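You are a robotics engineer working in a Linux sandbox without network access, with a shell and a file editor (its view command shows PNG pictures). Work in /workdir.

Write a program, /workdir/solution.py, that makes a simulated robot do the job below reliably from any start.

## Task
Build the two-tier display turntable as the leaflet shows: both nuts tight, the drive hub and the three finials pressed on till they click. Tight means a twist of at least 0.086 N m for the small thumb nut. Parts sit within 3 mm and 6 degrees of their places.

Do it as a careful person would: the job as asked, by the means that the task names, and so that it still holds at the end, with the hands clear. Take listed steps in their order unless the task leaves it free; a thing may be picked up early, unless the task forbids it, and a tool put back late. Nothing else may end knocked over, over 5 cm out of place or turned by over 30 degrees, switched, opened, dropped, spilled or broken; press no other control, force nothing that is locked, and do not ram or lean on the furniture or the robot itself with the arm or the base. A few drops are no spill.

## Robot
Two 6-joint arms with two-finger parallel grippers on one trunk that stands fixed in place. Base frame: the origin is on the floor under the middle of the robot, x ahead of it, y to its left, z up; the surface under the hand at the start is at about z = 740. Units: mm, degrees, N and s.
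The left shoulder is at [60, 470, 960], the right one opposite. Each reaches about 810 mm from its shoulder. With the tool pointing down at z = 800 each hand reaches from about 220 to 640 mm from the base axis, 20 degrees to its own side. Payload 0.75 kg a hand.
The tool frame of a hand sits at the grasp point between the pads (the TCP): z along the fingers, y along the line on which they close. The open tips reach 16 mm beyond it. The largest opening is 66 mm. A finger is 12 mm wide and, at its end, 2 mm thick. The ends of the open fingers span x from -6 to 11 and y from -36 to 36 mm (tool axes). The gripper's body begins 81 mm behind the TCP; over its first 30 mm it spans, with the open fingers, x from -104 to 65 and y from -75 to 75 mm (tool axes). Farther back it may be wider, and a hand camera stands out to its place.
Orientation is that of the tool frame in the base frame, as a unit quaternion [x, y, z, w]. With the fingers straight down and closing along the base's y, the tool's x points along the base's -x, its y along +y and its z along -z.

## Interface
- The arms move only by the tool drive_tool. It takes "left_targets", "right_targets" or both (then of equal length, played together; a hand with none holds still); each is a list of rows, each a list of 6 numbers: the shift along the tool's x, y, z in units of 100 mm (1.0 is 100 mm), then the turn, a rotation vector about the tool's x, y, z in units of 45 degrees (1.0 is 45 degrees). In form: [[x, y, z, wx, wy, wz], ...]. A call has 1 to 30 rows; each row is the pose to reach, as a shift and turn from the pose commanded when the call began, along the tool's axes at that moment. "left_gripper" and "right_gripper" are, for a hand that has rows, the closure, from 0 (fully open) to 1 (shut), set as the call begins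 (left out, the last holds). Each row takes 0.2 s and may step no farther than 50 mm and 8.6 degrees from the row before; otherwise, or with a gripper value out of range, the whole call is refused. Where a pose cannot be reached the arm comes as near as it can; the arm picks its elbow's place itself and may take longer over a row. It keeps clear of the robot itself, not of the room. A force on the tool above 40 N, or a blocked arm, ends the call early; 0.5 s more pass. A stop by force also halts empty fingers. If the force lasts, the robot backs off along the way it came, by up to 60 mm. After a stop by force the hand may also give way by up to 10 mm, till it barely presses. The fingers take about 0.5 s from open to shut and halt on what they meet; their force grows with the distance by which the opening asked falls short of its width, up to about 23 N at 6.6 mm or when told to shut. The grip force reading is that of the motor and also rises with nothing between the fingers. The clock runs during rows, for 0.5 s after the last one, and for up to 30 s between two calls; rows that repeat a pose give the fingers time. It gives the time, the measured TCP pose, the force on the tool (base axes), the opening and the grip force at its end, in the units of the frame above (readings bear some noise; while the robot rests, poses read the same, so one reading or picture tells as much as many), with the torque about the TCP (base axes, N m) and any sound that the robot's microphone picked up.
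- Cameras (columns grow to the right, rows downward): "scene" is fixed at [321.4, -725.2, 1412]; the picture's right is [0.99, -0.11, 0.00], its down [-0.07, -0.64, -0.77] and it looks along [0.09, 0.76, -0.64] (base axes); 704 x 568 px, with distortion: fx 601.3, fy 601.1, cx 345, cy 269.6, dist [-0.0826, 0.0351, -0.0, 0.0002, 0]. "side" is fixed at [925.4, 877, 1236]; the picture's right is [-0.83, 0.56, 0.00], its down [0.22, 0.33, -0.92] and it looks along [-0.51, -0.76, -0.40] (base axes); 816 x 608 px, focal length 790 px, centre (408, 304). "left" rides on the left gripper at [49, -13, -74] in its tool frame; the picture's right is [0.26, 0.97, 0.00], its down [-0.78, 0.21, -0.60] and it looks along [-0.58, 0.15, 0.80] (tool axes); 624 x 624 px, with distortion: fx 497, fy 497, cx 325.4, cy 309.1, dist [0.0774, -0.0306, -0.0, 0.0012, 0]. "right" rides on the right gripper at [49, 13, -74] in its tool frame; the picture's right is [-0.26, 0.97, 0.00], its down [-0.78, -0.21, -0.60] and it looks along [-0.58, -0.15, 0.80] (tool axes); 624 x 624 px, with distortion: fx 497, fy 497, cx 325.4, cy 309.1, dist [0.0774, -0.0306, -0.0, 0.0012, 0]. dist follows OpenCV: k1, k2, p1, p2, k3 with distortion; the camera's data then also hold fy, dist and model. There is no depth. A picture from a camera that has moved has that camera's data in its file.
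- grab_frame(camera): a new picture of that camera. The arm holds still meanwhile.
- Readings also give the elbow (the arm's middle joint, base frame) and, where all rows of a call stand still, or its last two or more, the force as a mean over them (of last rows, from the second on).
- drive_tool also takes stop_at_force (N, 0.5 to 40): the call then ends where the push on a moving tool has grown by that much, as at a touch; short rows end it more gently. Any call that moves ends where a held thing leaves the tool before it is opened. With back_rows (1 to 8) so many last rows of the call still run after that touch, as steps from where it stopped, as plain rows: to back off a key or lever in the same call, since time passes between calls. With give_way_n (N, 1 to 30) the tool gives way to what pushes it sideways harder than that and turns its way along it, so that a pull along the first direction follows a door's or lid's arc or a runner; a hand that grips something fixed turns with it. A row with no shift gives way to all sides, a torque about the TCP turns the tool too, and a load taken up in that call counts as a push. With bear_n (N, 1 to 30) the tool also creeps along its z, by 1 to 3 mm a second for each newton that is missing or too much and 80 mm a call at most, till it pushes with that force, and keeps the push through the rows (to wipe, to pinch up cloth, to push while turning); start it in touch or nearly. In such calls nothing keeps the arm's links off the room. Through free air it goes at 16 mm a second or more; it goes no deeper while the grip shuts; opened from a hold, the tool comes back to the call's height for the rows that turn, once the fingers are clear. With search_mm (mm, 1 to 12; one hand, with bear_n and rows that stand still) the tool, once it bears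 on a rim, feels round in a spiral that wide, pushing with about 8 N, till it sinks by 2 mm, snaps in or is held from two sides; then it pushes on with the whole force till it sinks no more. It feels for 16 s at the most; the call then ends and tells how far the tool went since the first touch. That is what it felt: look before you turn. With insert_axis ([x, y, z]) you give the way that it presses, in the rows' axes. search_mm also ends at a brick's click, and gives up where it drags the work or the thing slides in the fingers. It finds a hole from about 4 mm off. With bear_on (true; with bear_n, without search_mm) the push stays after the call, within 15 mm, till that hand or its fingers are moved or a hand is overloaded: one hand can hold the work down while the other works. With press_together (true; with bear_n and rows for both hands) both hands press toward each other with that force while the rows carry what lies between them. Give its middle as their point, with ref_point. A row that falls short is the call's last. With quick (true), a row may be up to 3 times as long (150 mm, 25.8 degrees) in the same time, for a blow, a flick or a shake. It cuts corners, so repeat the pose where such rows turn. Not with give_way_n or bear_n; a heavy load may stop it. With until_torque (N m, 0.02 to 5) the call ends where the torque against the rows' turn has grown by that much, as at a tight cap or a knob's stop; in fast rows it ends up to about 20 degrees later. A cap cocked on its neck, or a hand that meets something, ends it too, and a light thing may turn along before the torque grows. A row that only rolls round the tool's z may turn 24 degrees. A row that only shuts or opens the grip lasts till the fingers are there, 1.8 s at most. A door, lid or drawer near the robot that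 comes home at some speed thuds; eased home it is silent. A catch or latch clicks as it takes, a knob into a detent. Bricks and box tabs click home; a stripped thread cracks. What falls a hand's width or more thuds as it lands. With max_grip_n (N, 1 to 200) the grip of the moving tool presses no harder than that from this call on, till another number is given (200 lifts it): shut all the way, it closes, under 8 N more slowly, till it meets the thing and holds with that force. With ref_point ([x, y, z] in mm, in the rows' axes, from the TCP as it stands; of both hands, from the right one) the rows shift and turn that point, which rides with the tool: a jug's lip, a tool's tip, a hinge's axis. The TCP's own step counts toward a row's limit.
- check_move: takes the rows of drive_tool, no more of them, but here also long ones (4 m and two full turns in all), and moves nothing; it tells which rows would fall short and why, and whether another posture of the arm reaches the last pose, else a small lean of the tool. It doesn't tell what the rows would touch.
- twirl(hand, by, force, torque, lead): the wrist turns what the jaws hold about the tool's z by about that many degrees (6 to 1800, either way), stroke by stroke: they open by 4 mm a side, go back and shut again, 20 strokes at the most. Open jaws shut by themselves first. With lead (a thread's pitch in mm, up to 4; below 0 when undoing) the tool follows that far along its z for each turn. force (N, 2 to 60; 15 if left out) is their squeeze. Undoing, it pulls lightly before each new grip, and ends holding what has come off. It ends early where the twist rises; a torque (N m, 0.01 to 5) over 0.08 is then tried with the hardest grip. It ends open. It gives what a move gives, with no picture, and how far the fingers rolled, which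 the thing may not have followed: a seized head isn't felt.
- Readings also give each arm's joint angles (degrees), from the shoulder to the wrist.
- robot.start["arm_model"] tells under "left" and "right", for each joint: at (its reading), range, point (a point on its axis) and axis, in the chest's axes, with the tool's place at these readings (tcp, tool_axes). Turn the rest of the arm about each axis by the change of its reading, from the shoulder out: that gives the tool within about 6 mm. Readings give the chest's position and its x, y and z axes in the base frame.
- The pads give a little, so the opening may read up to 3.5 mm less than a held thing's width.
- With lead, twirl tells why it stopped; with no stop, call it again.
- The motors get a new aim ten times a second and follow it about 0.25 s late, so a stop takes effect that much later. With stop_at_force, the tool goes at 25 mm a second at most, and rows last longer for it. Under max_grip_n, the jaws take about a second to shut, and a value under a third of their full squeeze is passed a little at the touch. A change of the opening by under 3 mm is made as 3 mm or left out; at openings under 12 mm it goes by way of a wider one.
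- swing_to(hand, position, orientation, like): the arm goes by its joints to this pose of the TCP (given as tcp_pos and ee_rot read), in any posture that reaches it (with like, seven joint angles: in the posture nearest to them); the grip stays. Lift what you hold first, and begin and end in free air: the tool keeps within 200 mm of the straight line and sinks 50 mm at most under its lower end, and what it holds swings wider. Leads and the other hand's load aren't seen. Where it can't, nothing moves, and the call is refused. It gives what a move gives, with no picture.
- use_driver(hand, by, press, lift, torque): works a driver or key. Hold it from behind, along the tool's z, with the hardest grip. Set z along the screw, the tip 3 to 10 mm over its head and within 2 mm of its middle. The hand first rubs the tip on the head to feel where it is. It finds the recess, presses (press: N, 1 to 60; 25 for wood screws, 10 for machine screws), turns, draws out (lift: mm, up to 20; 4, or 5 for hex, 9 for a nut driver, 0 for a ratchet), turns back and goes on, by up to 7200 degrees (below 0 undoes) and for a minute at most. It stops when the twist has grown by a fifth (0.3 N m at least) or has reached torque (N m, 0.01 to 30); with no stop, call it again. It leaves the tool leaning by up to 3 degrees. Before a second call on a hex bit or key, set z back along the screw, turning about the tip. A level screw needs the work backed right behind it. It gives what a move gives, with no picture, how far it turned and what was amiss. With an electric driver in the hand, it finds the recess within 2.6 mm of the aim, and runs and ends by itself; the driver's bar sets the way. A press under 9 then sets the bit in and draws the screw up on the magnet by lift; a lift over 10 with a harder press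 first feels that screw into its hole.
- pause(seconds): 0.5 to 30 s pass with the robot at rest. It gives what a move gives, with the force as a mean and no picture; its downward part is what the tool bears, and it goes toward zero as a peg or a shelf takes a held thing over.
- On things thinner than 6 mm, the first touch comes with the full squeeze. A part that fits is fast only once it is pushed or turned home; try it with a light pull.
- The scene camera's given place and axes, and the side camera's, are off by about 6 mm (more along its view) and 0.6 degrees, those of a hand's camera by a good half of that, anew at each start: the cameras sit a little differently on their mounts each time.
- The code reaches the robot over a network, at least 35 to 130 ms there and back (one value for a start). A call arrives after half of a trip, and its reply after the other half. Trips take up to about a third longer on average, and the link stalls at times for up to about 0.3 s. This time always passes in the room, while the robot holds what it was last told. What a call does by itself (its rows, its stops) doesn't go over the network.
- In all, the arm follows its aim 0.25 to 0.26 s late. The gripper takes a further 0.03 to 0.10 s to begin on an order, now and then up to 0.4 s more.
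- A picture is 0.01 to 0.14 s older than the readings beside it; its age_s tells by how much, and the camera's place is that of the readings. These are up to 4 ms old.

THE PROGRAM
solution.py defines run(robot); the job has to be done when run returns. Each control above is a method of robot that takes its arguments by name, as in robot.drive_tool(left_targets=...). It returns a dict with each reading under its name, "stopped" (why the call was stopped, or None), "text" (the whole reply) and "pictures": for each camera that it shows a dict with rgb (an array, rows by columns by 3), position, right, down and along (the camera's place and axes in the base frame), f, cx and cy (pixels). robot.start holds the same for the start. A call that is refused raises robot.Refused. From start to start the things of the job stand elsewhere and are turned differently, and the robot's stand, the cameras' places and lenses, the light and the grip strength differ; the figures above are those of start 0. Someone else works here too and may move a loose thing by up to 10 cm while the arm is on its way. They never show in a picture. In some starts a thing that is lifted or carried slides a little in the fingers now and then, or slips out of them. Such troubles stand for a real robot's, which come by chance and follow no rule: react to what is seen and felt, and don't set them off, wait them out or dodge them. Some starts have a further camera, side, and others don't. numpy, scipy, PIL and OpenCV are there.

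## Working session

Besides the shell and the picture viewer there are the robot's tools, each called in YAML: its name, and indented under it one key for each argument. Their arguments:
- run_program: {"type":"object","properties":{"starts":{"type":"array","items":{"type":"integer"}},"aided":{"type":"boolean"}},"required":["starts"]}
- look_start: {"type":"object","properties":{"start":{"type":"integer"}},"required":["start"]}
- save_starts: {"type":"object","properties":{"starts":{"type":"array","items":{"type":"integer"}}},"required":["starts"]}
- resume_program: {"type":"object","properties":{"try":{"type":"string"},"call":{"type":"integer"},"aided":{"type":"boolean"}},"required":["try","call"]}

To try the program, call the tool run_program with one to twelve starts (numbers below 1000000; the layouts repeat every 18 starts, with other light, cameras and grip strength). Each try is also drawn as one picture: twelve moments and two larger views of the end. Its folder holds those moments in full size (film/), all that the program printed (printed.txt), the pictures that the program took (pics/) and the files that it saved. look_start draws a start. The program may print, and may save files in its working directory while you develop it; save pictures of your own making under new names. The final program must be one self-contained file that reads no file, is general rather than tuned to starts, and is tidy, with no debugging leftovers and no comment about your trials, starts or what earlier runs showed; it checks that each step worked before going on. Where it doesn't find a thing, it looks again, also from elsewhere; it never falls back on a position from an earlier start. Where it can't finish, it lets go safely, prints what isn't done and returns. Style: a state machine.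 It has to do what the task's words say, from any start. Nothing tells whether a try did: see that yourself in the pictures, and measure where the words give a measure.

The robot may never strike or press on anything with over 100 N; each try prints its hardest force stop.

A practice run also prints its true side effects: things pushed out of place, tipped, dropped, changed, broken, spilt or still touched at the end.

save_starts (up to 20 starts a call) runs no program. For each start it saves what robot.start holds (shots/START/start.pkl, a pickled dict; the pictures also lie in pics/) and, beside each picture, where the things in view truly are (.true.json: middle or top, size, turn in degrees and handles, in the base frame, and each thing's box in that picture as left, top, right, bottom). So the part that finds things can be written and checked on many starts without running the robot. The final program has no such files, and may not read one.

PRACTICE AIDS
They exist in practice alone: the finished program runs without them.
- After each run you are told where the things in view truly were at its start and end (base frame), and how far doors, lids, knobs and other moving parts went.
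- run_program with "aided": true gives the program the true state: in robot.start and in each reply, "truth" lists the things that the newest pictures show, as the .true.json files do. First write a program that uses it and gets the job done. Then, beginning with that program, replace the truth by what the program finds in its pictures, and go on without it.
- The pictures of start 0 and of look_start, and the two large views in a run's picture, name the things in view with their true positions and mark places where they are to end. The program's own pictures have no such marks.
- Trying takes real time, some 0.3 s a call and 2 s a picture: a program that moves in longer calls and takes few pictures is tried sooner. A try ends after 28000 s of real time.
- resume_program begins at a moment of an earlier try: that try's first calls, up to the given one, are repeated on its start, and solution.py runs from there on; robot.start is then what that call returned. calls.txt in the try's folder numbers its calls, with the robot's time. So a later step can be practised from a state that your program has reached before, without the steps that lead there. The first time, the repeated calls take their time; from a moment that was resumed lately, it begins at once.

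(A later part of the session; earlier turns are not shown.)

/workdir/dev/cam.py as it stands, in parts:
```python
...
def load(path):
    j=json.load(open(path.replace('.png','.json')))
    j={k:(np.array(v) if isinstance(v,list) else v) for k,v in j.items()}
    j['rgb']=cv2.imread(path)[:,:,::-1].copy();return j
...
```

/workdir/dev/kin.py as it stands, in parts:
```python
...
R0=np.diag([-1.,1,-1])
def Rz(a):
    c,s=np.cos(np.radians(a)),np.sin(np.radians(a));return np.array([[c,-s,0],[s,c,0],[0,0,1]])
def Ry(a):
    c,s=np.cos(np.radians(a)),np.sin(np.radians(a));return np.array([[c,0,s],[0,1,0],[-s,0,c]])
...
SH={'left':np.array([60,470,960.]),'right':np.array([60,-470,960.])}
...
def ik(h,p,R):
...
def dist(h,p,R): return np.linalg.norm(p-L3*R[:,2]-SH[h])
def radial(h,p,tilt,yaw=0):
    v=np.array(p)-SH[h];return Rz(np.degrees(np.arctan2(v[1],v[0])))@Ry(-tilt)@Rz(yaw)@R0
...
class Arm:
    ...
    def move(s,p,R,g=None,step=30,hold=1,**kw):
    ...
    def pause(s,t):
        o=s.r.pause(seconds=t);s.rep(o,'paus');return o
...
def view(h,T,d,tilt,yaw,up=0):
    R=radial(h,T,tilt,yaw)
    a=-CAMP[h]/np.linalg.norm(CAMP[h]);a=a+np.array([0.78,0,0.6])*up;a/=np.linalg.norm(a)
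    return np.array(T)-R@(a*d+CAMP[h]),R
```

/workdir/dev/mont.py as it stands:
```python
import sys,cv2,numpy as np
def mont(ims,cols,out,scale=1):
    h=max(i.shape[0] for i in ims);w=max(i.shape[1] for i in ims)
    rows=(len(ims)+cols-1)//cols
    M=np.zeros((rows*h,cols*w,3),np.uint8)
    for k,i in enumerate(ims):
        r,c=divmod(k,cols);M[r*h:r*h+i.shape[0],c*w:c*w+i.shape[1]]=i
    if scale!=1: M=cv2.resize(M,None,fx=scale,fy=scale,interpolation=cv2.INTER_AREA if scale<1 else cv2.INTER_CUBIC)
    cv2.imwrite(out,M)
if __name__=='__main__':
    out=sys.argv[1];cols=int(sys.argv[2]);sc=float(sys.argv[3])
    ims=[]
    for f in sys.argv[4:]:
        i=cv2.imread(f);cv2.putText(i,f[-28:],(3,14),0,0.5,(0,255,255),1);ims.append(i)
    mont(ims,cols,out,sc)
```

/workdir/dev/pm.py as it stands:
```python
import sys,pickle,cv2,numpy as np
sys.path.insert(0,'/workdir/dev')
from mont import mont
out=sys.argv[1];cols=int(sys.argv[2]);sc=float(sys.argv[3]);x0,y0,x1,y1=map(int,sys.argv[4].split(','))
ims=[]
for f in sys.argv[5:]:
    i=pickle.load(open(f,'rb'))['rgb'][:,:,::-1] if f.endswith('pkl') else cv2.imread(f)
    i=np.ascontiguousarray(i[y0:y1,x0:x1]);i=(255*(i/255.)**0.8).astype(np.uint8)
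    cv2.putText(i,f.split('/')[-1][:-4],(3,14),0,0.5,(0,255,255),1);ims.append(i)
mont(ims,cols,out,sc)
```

View /workdir/dev/v/a.png

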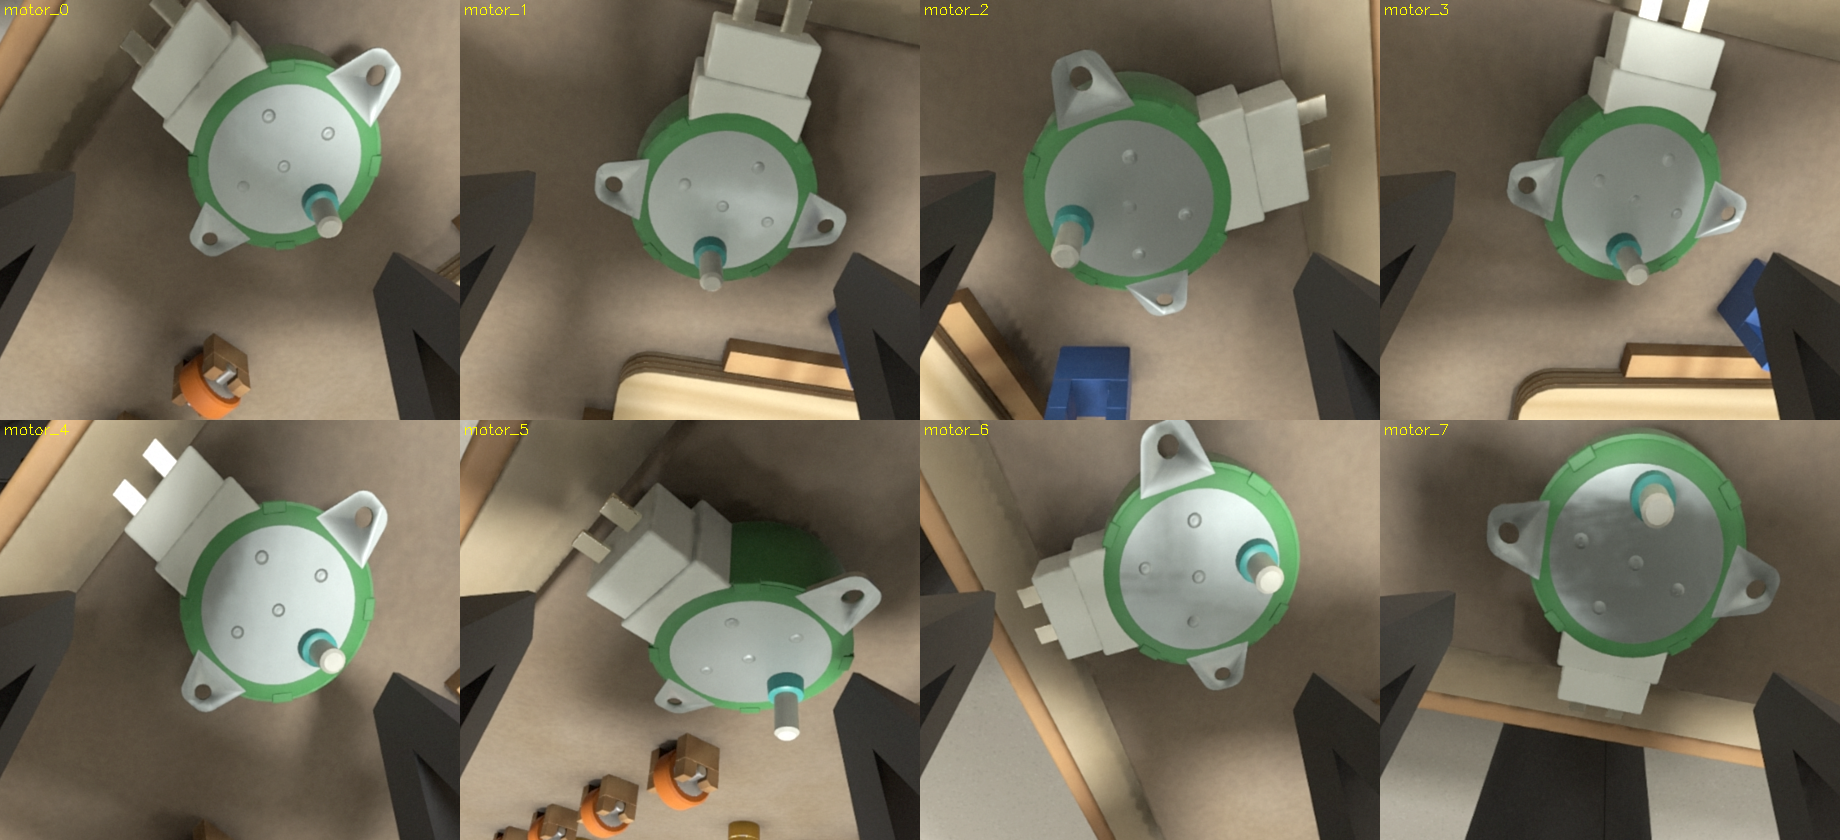

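View /workdir/dev/v/b.png

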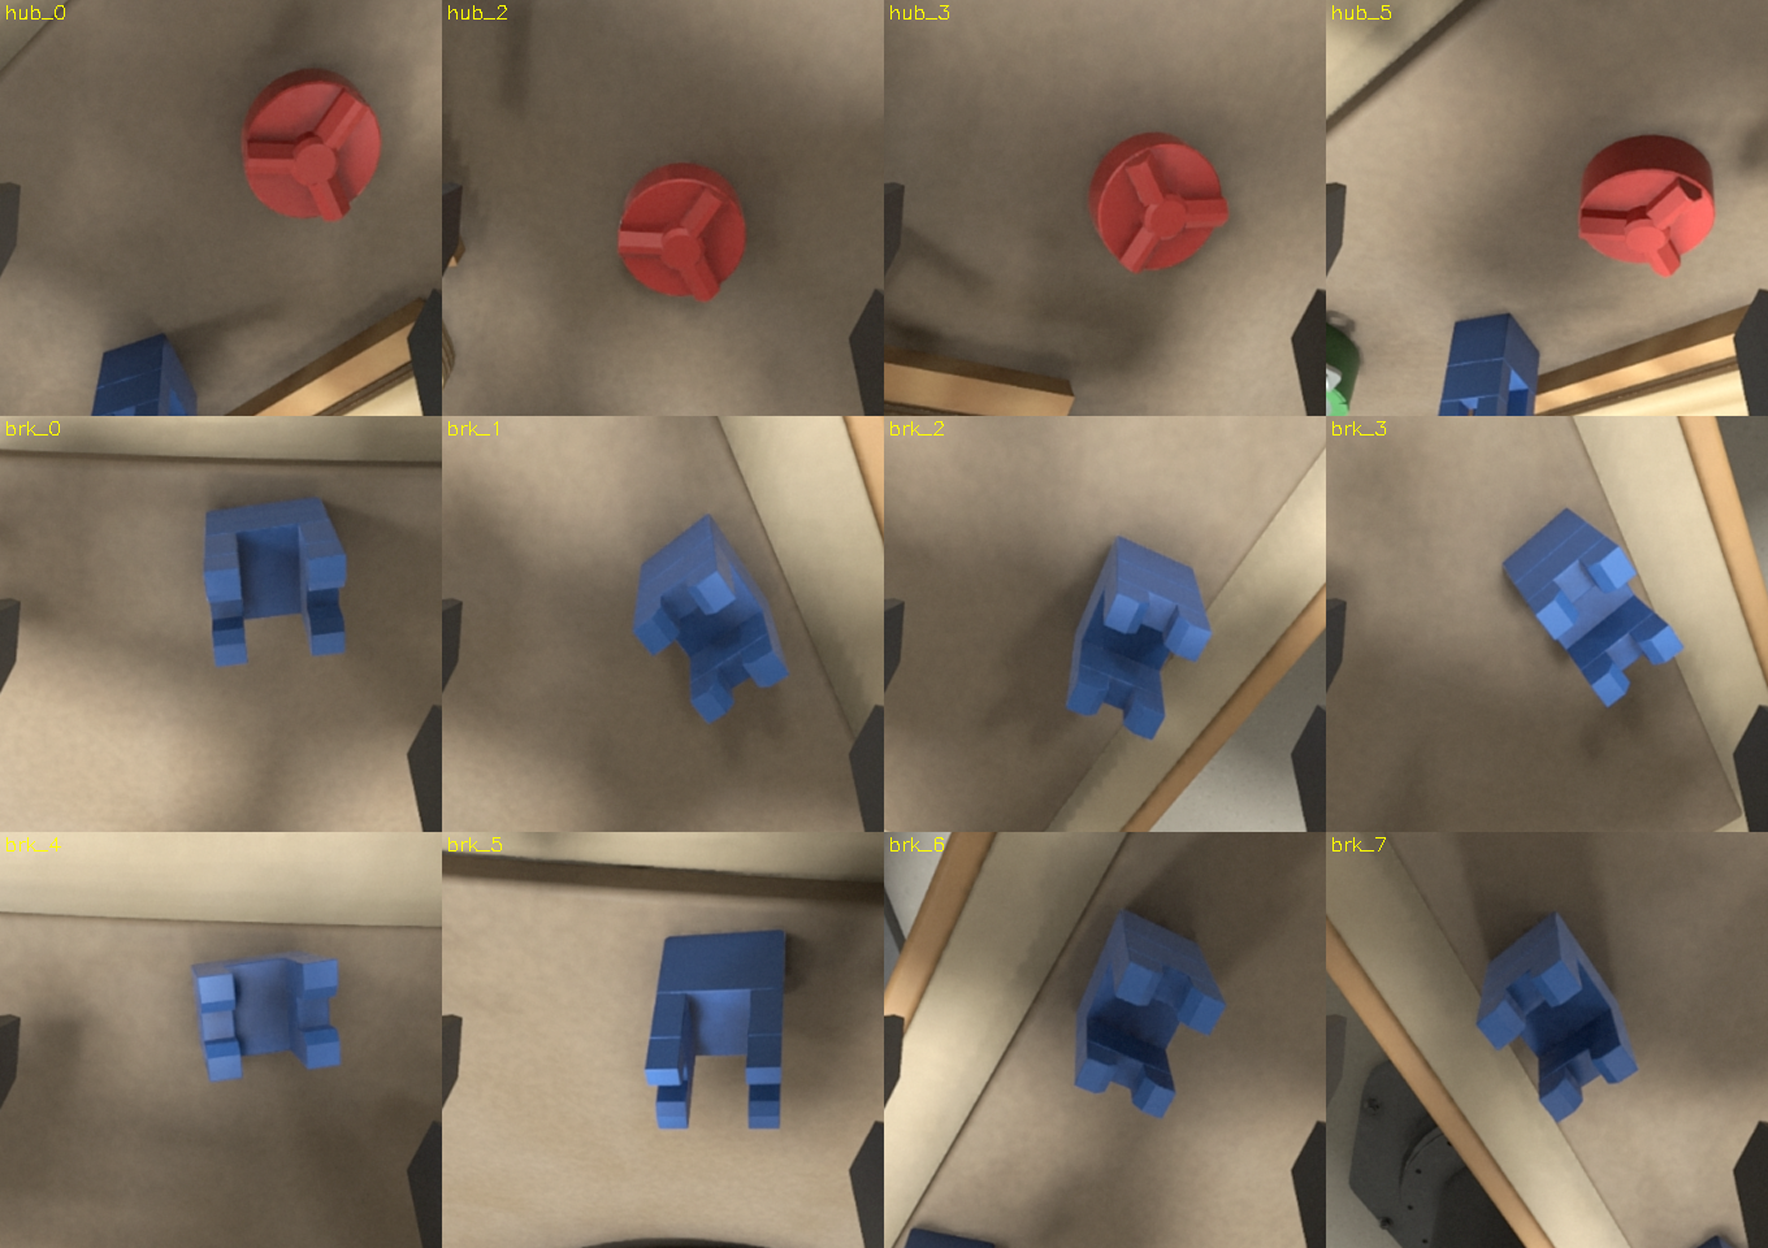

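```bash
cd /workdir; python3 dev/pm.py dev/v/a.png 4 0.75 0,0,624,560 runs/006_start1/plat_{0,2,3,4}.pkl runs/006_start1/pil_{0,2}.pkl runs/006_start1/tier_{0,2}.pkl;python3 dev/pm.py dev/v/b.png 5 1.3 180,30,460,330 runs/006_start1/roll_{0,1,2,4,5}.pkl runs/006_start1/nut_{0,2,5}.pkl runs/006_start1/fin_{0,3}.pkl
```

```text
(no output)
```

View /workdir/dev/v/a.png

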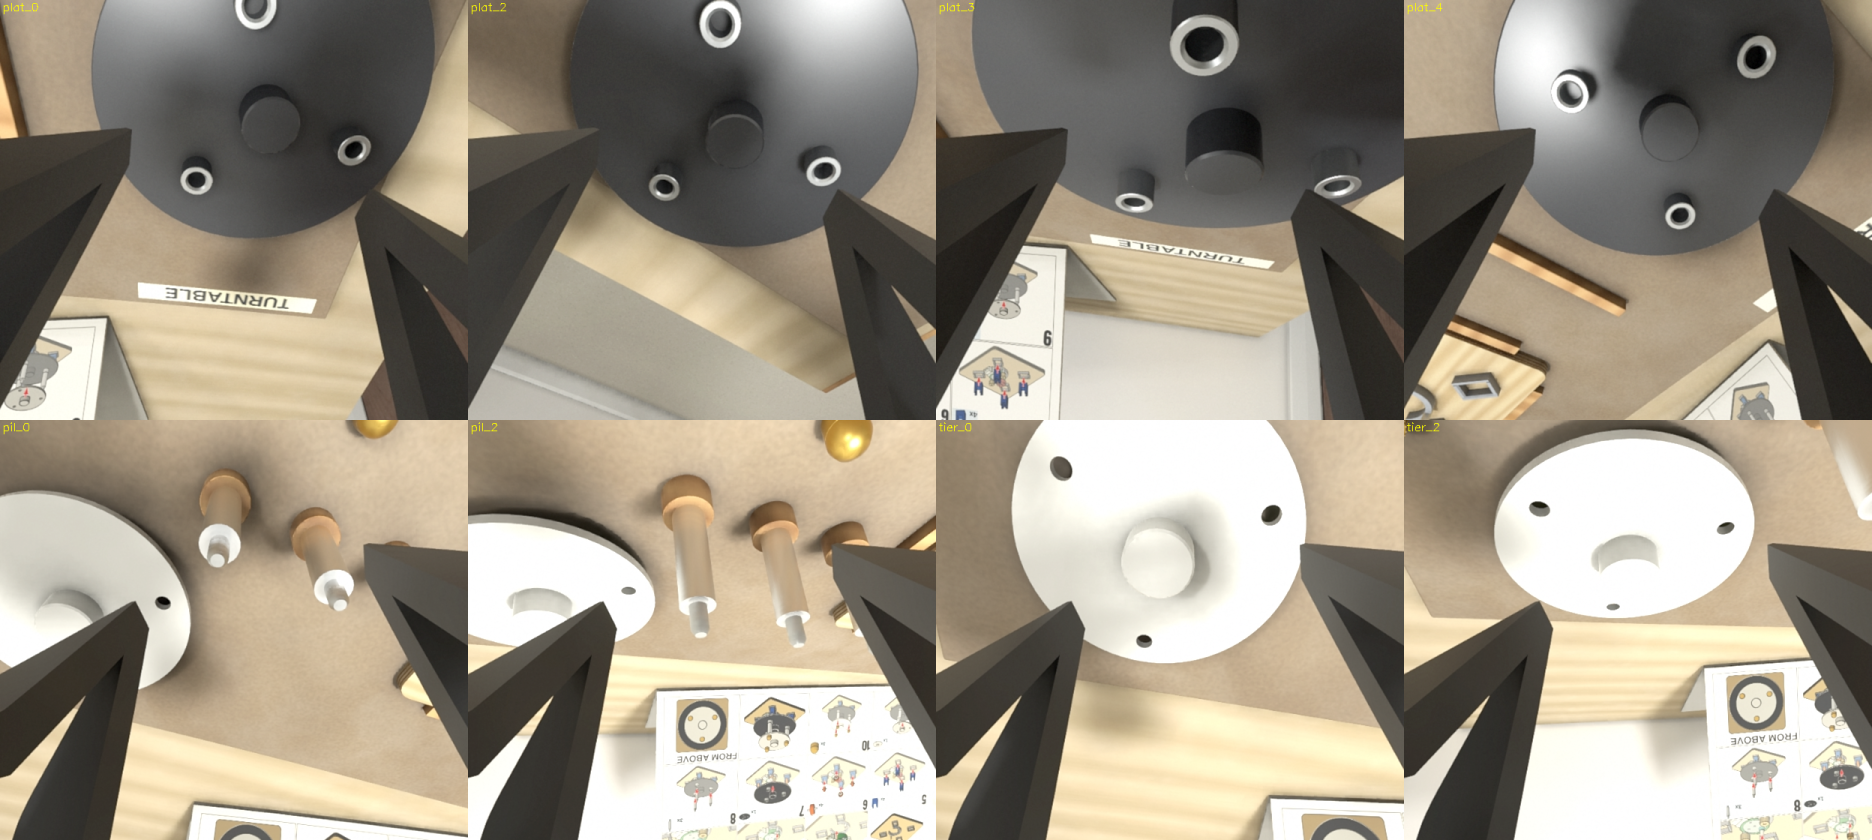

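View /workdir/dev/v/b.png

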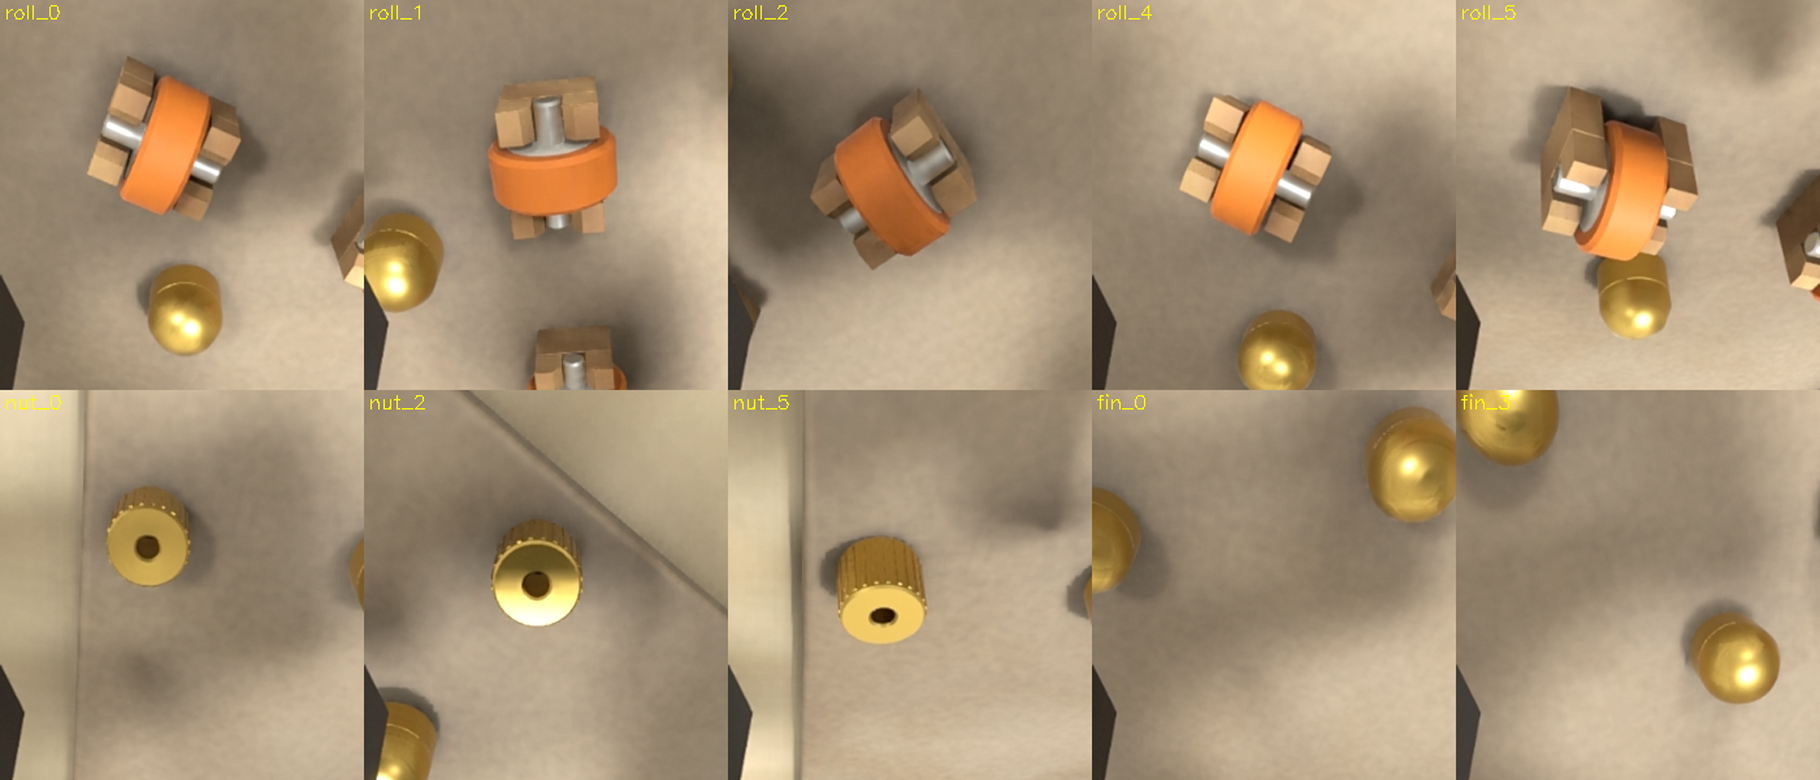

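```bash
cd /workdir; cat >> dev/kin.py <<'E'
def snap(robot,A,name):
    o=robot.grab_frame(camera=A.h);p=o['pictures'][A.h];p['read']=A.log[-1][3];p['cmd']=(A.p,A.R);p['h']=A.h
    pickle.dump(p,open(name+'.pkl','wb'));return p
E
cat > solution.py <<'E'
import sys; sys.path.insert(0,'/workdir/dev')
from kin import *
def run(robot):
    L=Arm(robot,'left');Rr=Arm(robot,'right')
    for A,P in((L,[560,250,960]),(Rr,[560,-300,960])):
        A.move(P,Ry(-35)@R0)
        for k,g in enumerate((0,0.2,0.4,0.55,0.7,0.85,1)):
            A.move(P,A.R,g=g,hold=4);snap(robot,A,f'fing_{A.h}_{k}')
    Rr.move([420,-80,950],Rz(90)@Ry(-50)@R0,g=0)
    for k,(yaw,g) in enumerate(((0,0.5),(45,0.5),(90,0.5),(-45,0.5),(-90,0.5))):
        L.move([400,90,940],Rz(yaw-40)@R0,g=g,hold=3);Rr.pause(0.5);snap(robot,Rr,f'side_{k}')
    Rr.move([350,-300,1000],R0)
    L.move([400,90,940],R0,g=0)
    rng=np.random.default_rng(0);k=0
    T=np.array([485,95,765.])
    while k<36:
        p,R=view('left',T+rng.uniform(-15,15,3)*[1,1,0],rng.uniform(170,300),rng.uniform(-25,30),rng.uniform(-100,100),0.25)
        if dist('left',p,R)>595 or p[2]<850 or np.linalg.norm(Rot.from_matrix(R.T@L.R).as_rotvec())>1.6 or ik('left',p,R)[4]>115 or ik('left',p,R)[4]<25: continue
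        L.move(p,R,hold=3);snap(robot,L,f'base_{k:02d}');k+=1
    P=np.array([470,110,840.]);R=radial('left',P,0)
    L.move(P,R,hold=3);snap(robot,L,f'base_{k:02d}');k+=1
    u=Rz(-41)@[1,0,0];v=Rz(49)@[1,0,0];w=np.array([0,0,1.])
    for d in (v*4,v*8,v*4,v*0,v*-4,v*0,u*8,u*0,u*-8,u*0,w*20,w*0):
        L.move(P+d,R,hold=3);snap(robot,L,f'base_{k:02d}');k+=1
    for d in (Rz(3),Rz(0),Rz(-3),Rz(0)):
        L.move(P,R@d,hold=3);snap(robot,L,f'base_{k:02d}');k+=1
    L.move([300,300,1000],R0)
    n=0
    while n<16:
        p,R=view('right',T+rng.uniform(-15,15,3)*[1,1,0],rng.uniform(200,330),rng.uniform(0,35),rng.uniform(-60,60),0.25)
        if dist('right',p,R)>595 or p[2]<880 or np.linalg.norm(Rot.from_matrix(R.T@Rr.R).as_rotvec())>1.9 or ik('right',p,R)[4]<25: continue
        Rr.move(p,R,hold=3);snap(robot,Rr,f'base_{k:02d}');k+=1;n+=1
E
```

```text
(no output)
```

run_program:
  starts: [1]

```text
start 1: the program ran to its end; ended at 222 s after 187 calls; force stops 0; side effects: none; picture: runs/007_start1/film.png
truly, at the start (base frame, mm): green gear motor middle [310.0, 14.0, 767.0], turned 179.0 degrees; roller bracket middle [357.0, 77.0, 766.0], turned 162.0 degrees; orange roller middle [365.0, -65.0, 762.0], turned 6.0 degrees; roller bracket middle [295.0, 329.0, 766.0], turned -164.0 degrees; orange roller middle [365.0, -123.0, 762.0], turned 6.0 degrees; roller bracket middle [296.0, 425.0, 766.0], turned -82.0 degrees; orange roller middle [365.0, -181.0, 762.0], turned 6.0 degrees; roller bracket middle [344.0, 252.0, 766.0], turned -143.0 degrees; orange roller middle [365.0, -239.0, 762.0], turned 6.0 degrees; black platter middle [517.0, 432.0, 767.0], turned -13.0 degrees; pillar middle [505.0, -60.0, 788.0], turned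 -90.0 degrees; pillar middle [505.0, -110.0, 788.0], turned -90.0 degrees; pillar middle [505.0, -160.0, 788.0], turned -90.0 degrees; white upper tier middle [595.0, -220.0, 771.0], turned -90.0 degrees; small thumb nut middle [436.0, -326.0, 755.0], turned -45.0 degrees; small thumb nut middle [543.0, -317.0, 755.0], turned -23.0 degrees
truly, at the end (base frame, mm): green gear motor middle [310.0, 14.0, 767.0], turned 179.0 degrees; roller bracket middle [357.0, 77.0, 766.0], turned 162.0 degrees; orange roller middle [365.0, -65.0, 762.0], turned 6.0 degrees; roller bracket middle [295.0, 329.0, 766.0], turned -164.0 degrees; orange roller middle [365.0, -123.0, 762.0], turned 6.0 degrees; roller bracket middle [296.0, 425.0, 766.0], turned -82.0 degrees; orange roller middle [365.0, -181.0, 762.0], turned 6.0 degrees; roller bracket middle [344.0, 252.0, 766.0], turned -143.0 degrees; orange roller middle [365.0, -239.0, 762.0], turned 6.0 degrees; black platter middle [517.0, 432.0, 767.0], turned -13.0 degrees; pillar middle [505.0, -60.0, 788.0], turned -90.0 degrees; pillar middle [505.0, -110.0, 788.0], turned -90.0 degrees; pillar middle [505.0, -160.0, 788.0], turned -90.0 degrees; white upper tier middle [595.0, -220.0, 771.0], turned -90.0 degrees; small thumb nut middle [436.0, -326.0, 755.0], turned -45.0 degrees; small thumb nut middle [543.0, -317.0, 755.0], turned -23.0 degrees
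dq [ 0.06 -0.13 -0.04  0.15  0.24  0.45] F [-12.0, 10.4, -0.3] None 181.4
move l [ 300.  300. 1000.] d 379 err [ 4.2 -1.3 -1.6] [-0.1  0.5 -0.5] dq [-0.5   1.05 -0.75  0.36  0.01 -1.04] F [7.6, -6.0, 1.0] None 184.7
move r [374.  23. 930.] d 509 err [-1.6 -4.9  2.1] [-0.6 -0.1 -0.4] dq [ 0.09 -0.88  0.95 -0.85  0.41  0.83] F [-6.3, -12.8, -0.5] None 188.3
move r [401.  46. 925.] d 553 err [-1.4  0.6  2.3] [-0.5 -0.9  0.1] dq [ 0.49 -0.22 -0.01 -1.31  0.17  0.63] F [-10.4, -16.4, -2.8] None 190.0
move r [381.  39. 965.] d 582 err [ 1.7 -1.4  1.3] [-0.2 -0.3 -0.5] dq [-0.05 -0.05 -0.16 -0.49  0.25  0.45] F [-10.1, -17.8, -5.3] None 192.3
move r [402.  36. 881.] d 519 err [ -1.1  -3.6 -16.9] [-2.1  0.8  0.1] dq [ 0.02  1.63 -0.26 -0.55  0.8   0.15] F [10.4, 15.3, -2.8] None 194.2
move r [412.  51. 882.] d 544 err [ 0.6 -2.9  2. ] [-0.5 -1.   0.3] dq [ 0.07 -0.67  0.9  -1.19 -0.36  0.14] F [-9.8, -14.4, -1.0] None 196.3
move r [416.   3. 916.] d 533 err [  0.   -0.8 -16.9] [-1.7  0.5 -0.2] dq [ 0.2   1.87 -0.43 -0.93  0.27  0.7 ] F [5.3, 8.4, -3.2] None 199.7
move r [373.  59. 954.] d 574 err [ 1.5 -4.   1.4] [-0.4 -0.6 -0.1] dq [-0.07 -0.78  1.15 -0.77 -0.31  0.06] F [-10.3, -15.4, -3.6] None 202.6
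move r [380.   9. 891.] d 483 err [  0.1  -2.2 -14.7] [-2.1  0.6  0.1] dq [ 0.07  1.71 -0.65 -0.92  1.01  0.35] F [8.1, 13.0, -1.8] None 205.1
move r [409.  40. 884.] d 524 err [ 0.6 -2.3  1.8] [-0.6 -0.6  0.3] dq [ 0.03 -0.35  0.22 -0.92  0.32  0.06] F [-5.8, -9.0, 1.2] None 207.2
move r [383.  11. 920.] d 518 err [  2.2  -0.3 -17.5] [-1.6  0.3 -0.1] dq [ 0.01  2.09 -0.54 -0.78 -0.08  0.34] F [9.2, 14.7, -2.4] None 209.7
move r [395.  48. 901.] d 547 err [-0.  -1.2  0.9] [-0.3 -0.6  0.2] dq [ 0.13 -0.3   0.4  -0.72 -0.12  0.12] F [-9.4, -16.2, -0.7] None 212.2
move r [394.  41. 920.] d 535 err [ -0.3  -0.8 -20.7] [-1.8  0.6  0.2] dq [ 0.12  2.08 -0.21 -0.58 -0.01  0.11] F [10.4, 17.2, -1.0] None 213.8
move r [389.  41. 906.] d 525 err [  0.5  -3.2 -20.2] [-2.1  0.4 -0.3] dq [ 0.08  1.88  0.07 -1.22  0.05  0.86] F [10.2, 16.1, -0.5] None 215.3
move r [389.   8. 882.] d 478 err [  0.   -1.8 -18.4] [-1.9  0.5 -0.1] dq [ 0.11  2.07 -0.45 -1.28  0.31  0.93] F [9.7, 12.9, -3.1] None 217.6
move r [419.  47. 881.] d 554 err [ 0.8 -2.7  1.2] [-0.2 -0.5  0. ] dq [-0.05 -0.56  0.86 -0.6  -0.4   0.06] F [-11.4, -15.7, -1.2] None 219.3
move r [355. -28. 921.] d 448 err [  1.6  -0.5 -12.9] [-1.6  0.4 -0.1] dq [ 0.03  1.7  -0.52 -0.97  0.36  0.65] F [7.8, 11.6, -1.1] None 221.4
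```

```bash
cd /workdir; python3 dev/pm.py dev/v/a.png 4 0.75 0,0,624,624 runs/007_start1/fing_left_{0,3,4,5}.pkl runs/007_start1/fing_right_{2,4,5}.pkl runs/007_start1/side_*.pkl
```

```text
(no output)
```

View /workdir/dev/v/a.png

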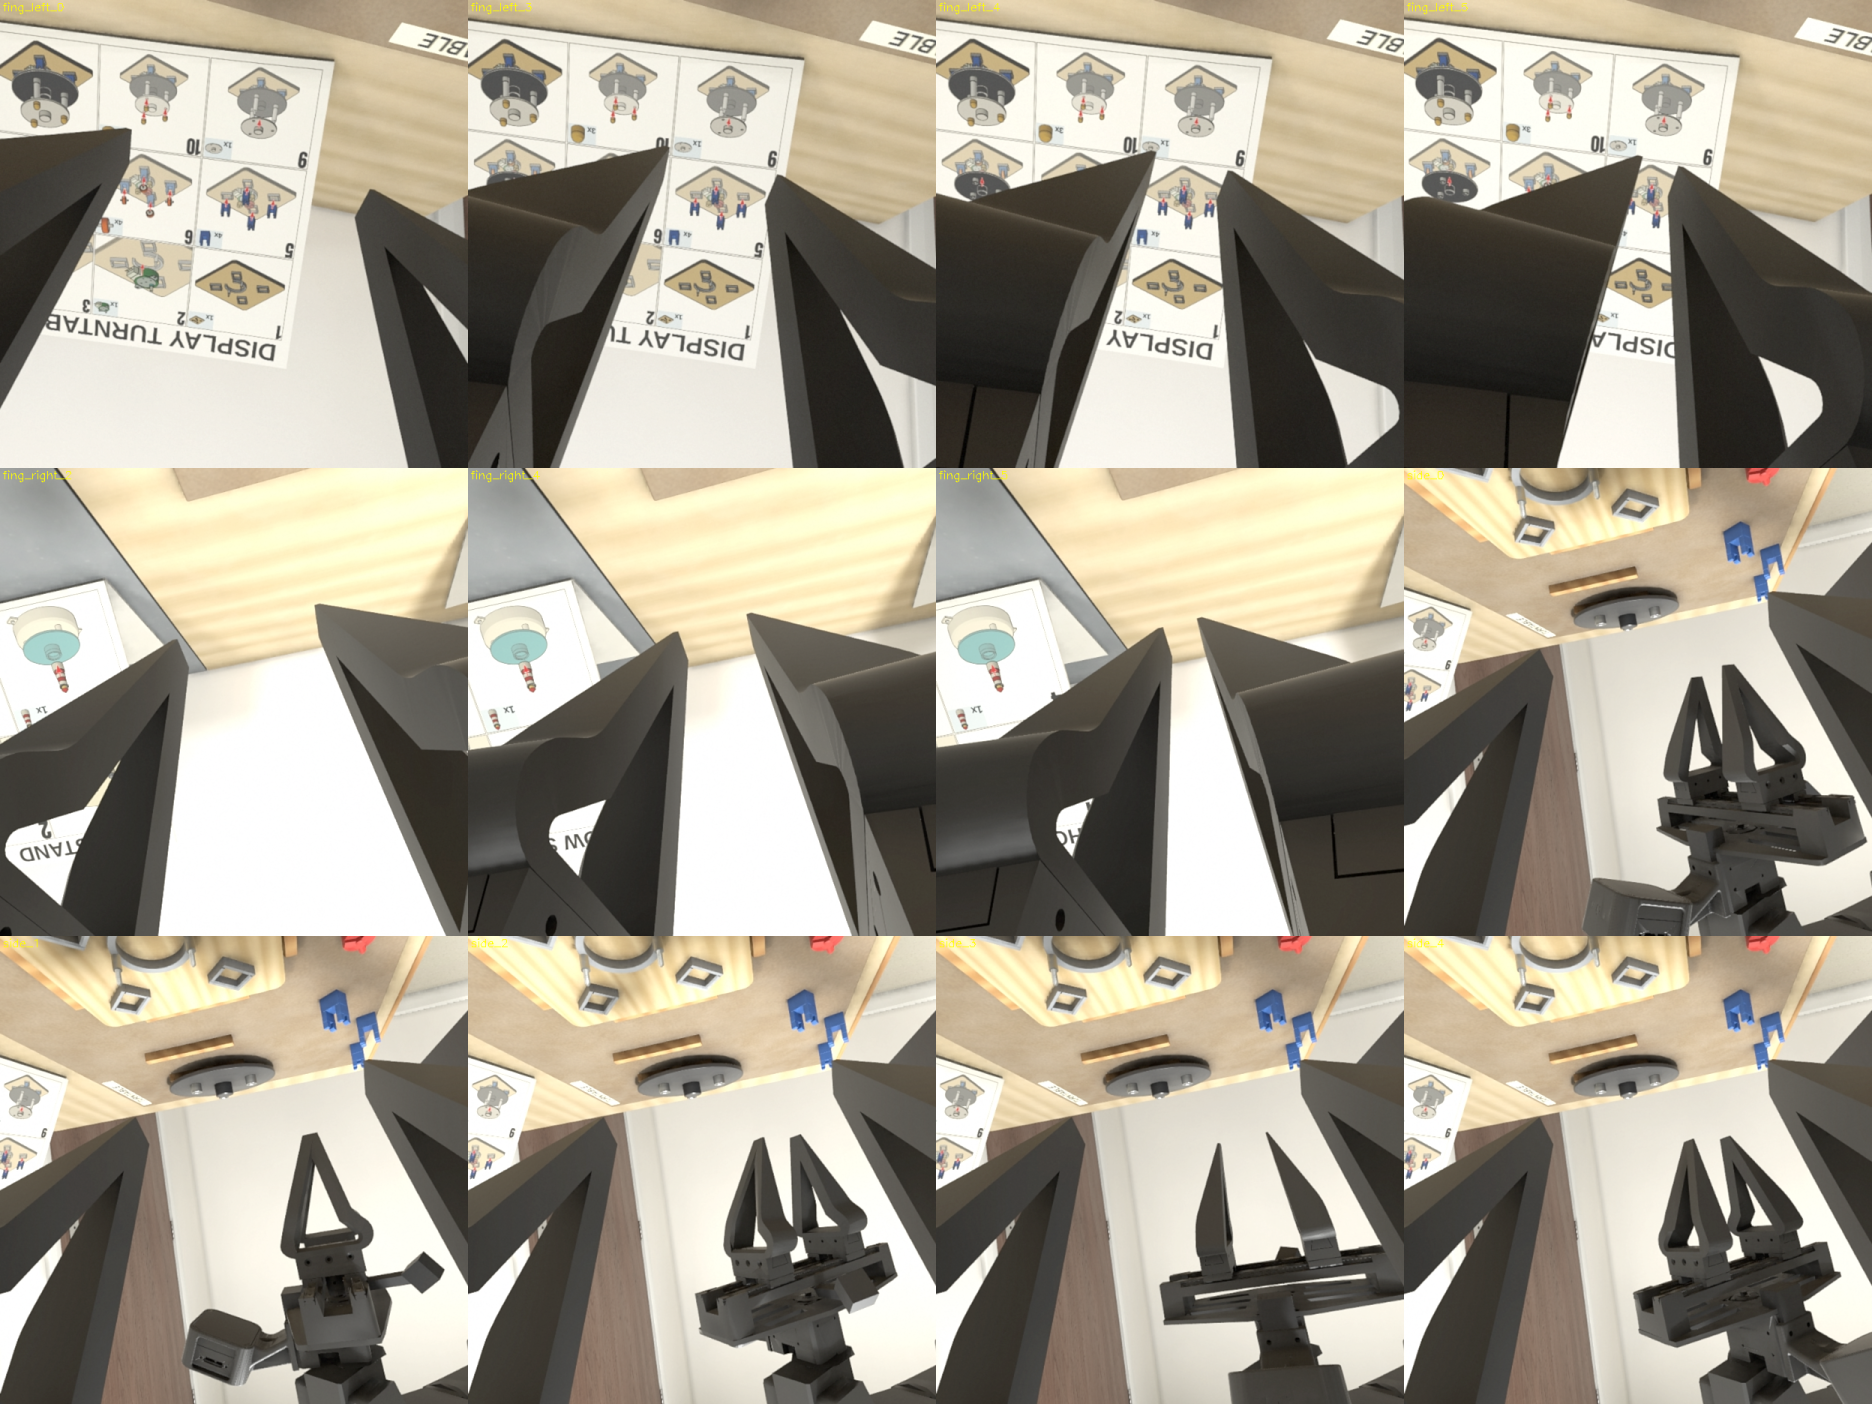

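```bash
cd /workdir; cat > dev/an2.py <<'E'
import sys;sys.path.insert(0,'dev')
from kin import *;from cam import *;from mont import mont
np.set_printoptions(suppress=True,linewidth=200,precision=2)
ims=[]
for h,k in(('left',0),('left',4),('right',0),('right',4)):
    j=pickle.load(open(f'runs/007_start1/fing_{h}_{k}.pkl','rb'))
    print(h,k,j['read'][h+'_grip_width'])
    g=j['rgb'][:,:,::-1]
    tips={('left',0):((165,190),(490,275)),('left',4):((285,220),(385,250)),('right',0):((190,250),(490,195)),('right',4):((275,235),(385,215))}[h,k]
    for x,y in tips:
        c=g[y-45:y+55,x-50:x+50];c=(255*(c/255.)**0.55).astype(np.uint8)
        ims.append(cv2.resize(c,None,fx=4,fy=4,interpolation=cv2.INTER_CUBIC))
mont(ims,4,'dev/v/a.png')
for k in range(7):
    j=pickle.load(open(f'runs/007_start1/fing_left_{k}.pkl','rb'));print(j['read']['left_grip_width'],end=' ')
    Rt=Rot.from_quat(j['read']['left_ee_rot']).as_matrix()
    print(Rt.T@(j['position']-j['read']['left_tcp_pos']),np.round(1000*np.array([j['right'],j['down'],j['along']])@Rt).ravel())
E
python3 dev/an2.py
```

```text
left 0 65.9
left 4 19.9
right 0 65.9
right 4 19.9
65.9 [ 49.01 -12.77 -73.09] [ 258.  966.    3. -776.  208. -596. -576.  151.  803.]
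53.0 [ 48.89 -12.69 -73.22] [ 257.  967.    2. -776.  207. -596. -576.  151.  803.]
40.1 [ 48.93 -12.82 -73.13] [ 256.  967.    1. -775.  206. -597. -577.  153.  802.]
30.0 [ 48.76 -13.04 -73.28] [ 257.  967.    0. -777.  206. -595. -575.  152.  804.]
19.9 [ 48.95 -12.92 -73.13] [ 256.  967.    2. -775.  206. -597. -578.  151.  802.]
10.1 [ 48.82 -13.15 -73.02] [ 257.  967.    1. -775.  206. -597. -578.  153.  802.]
0.0 [ 48.9  -13.07 -73.01] [ 256.  967.    0. -776.  206. -596. -577.  152.  803.]
```

View /workdir/dev/v/a.png

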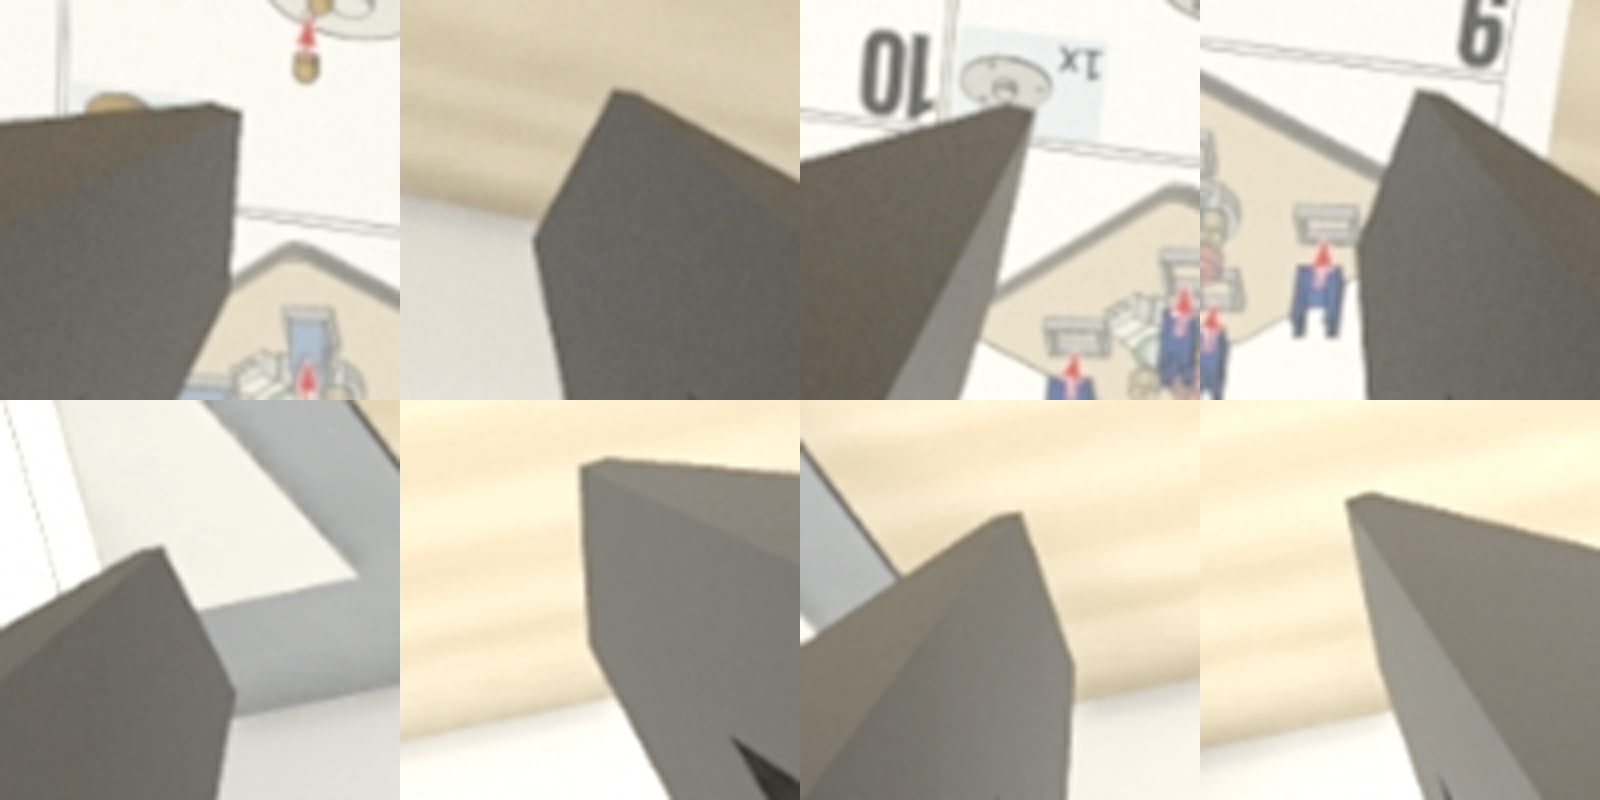

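```bash
cd /workdir; cat > dev/an3.py <<'E'
import sys;sys.path.insert(0,'dev')
from kin import *;from cam import *;import glob
np.set_printoptions(suppress=True,linewidth=200,precision=1)
for n in [0,1,2,3,4,5,18,19,21,36,39]:
    st=pickle.load(open(f'shots/{n}/start.pkl','rb'));out=[]
    for h in SH:
        j=st['pictures'][h];Rt=Rot.from_quat(st[h+'_ee_rot']).as_matrix()
        C=np.array([j['right'],j['down'],j['along']]);K,D=KD(j)
        pts=np.array([[6,-33,16],[6,33,16]])@Rt.T+st[h+'_tcp_pos']
        uv=cv2.projectPoints((pts-j['position'])@C.T,np.zeros(3),np.zeros(3),K,D)[0].ravel()
        g=j['rgb'].max(2)<60
        out+=[Rt.T@(j['position']-st[h+'_tcp_pos']),Rot.from_matrix(Rt.T@C.T).as_euler('zyx',degrees=True),uv]
    print(n,*out)
E
python3 dev/an3.py
```

```text
0 [ 48.7 -12.8 -73.4] [ 71.7 -35.2 -10.8] [160.7 177.9 486.8 256.6] [ 48.7  13.6 -73.4] [108.2 -35.2  10.7] [160.1 257.6 485.5 178.6]
1 [ 49.  -12.6 -72.9] [ 71.8 -35.2 -10.7] [159.6 180.4 486.6 258.8] [ 47.8  13.5 -72.1] [108.4 -35.2  11. ] [158.8 257.1 489.2 176.4]
2 [ 49.1 -12.6 -73.2] [ 71.7 -35.2 -10.9] [158.9 179.7 484.9 258.4] [ 48.6  13.5 -73.3] [108.2 -35.3  10.8] [160.  256.7 486.  177.7]
3 [ 49.  -12.6 -72.9] [ 71.8 -35.2 -10.7] [159.4 180.7 486.4 259.3] [ 48.6  13.5 -73.5] [108.2 -35.1  10.8] [161.4 257.6 486.6 178.9]
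4 [ 49.  -13.2 -72.9] [ 71.8 -35.2 -10.8] [162.5 181.1 488.8 259.4] [ 48.5  13.5 -73.1] [108.3 -35.2  10.8] [160.  257.5 486.4 178.3]
5 [ 48.8 -12.7 -73.6] [ 71.8 -35.3 -10.7] [162.1 177.6 487.5 256.5] [ 48.3  13.4 -73.2] [108.4 -35.3  10.9] [160.6 255.3 487.4 175.5]
18 [ 49.  -12.8 -73.5] [ 71.6 -35.3 -10.7] [162.2 178.1 487.3 257.3] [ 48.4  13.3 -73.5] [108.2 -35.3  10.8] [161.  254.9 487.1 176. ]
19 [ 48.8 -12.8 -73.2] [ 71.7 -35.2 -10.7] [161.4 178.8 487.7 258. ] [ 48.5  13.6 -73.5] [108.2 -35.1  10.8] [160.9 257.1 486.  178.3]
21 [ 48.7 -12.8 -72.8] [ 71.8 -35.2 -10.6] [161.5 180.2 488.8 259.3] [ 48.4  13.2 -73.3] [108.2 -35.2  10.7] [161.2 256.4 487.5 177.1]
36 [ 48.7 -12.8 -73.5] [ 71.7 -35.2 -10.7] [161.5 177.8 487.2 256.8] [ 48.5  13.6 -73.1] [108.3 -35.2  10.8] [159.5 257.4 485.9 177.9]
39 [ 48.7 -12.9 -73.1] [ 71.9 -35.2 -10.6] [162.4 179.4 489.2 257.7] [ 48.2  13.5 -73.3] [108.4 -35.2  11. ] [161.5 255.5 488.1 175.9]
```

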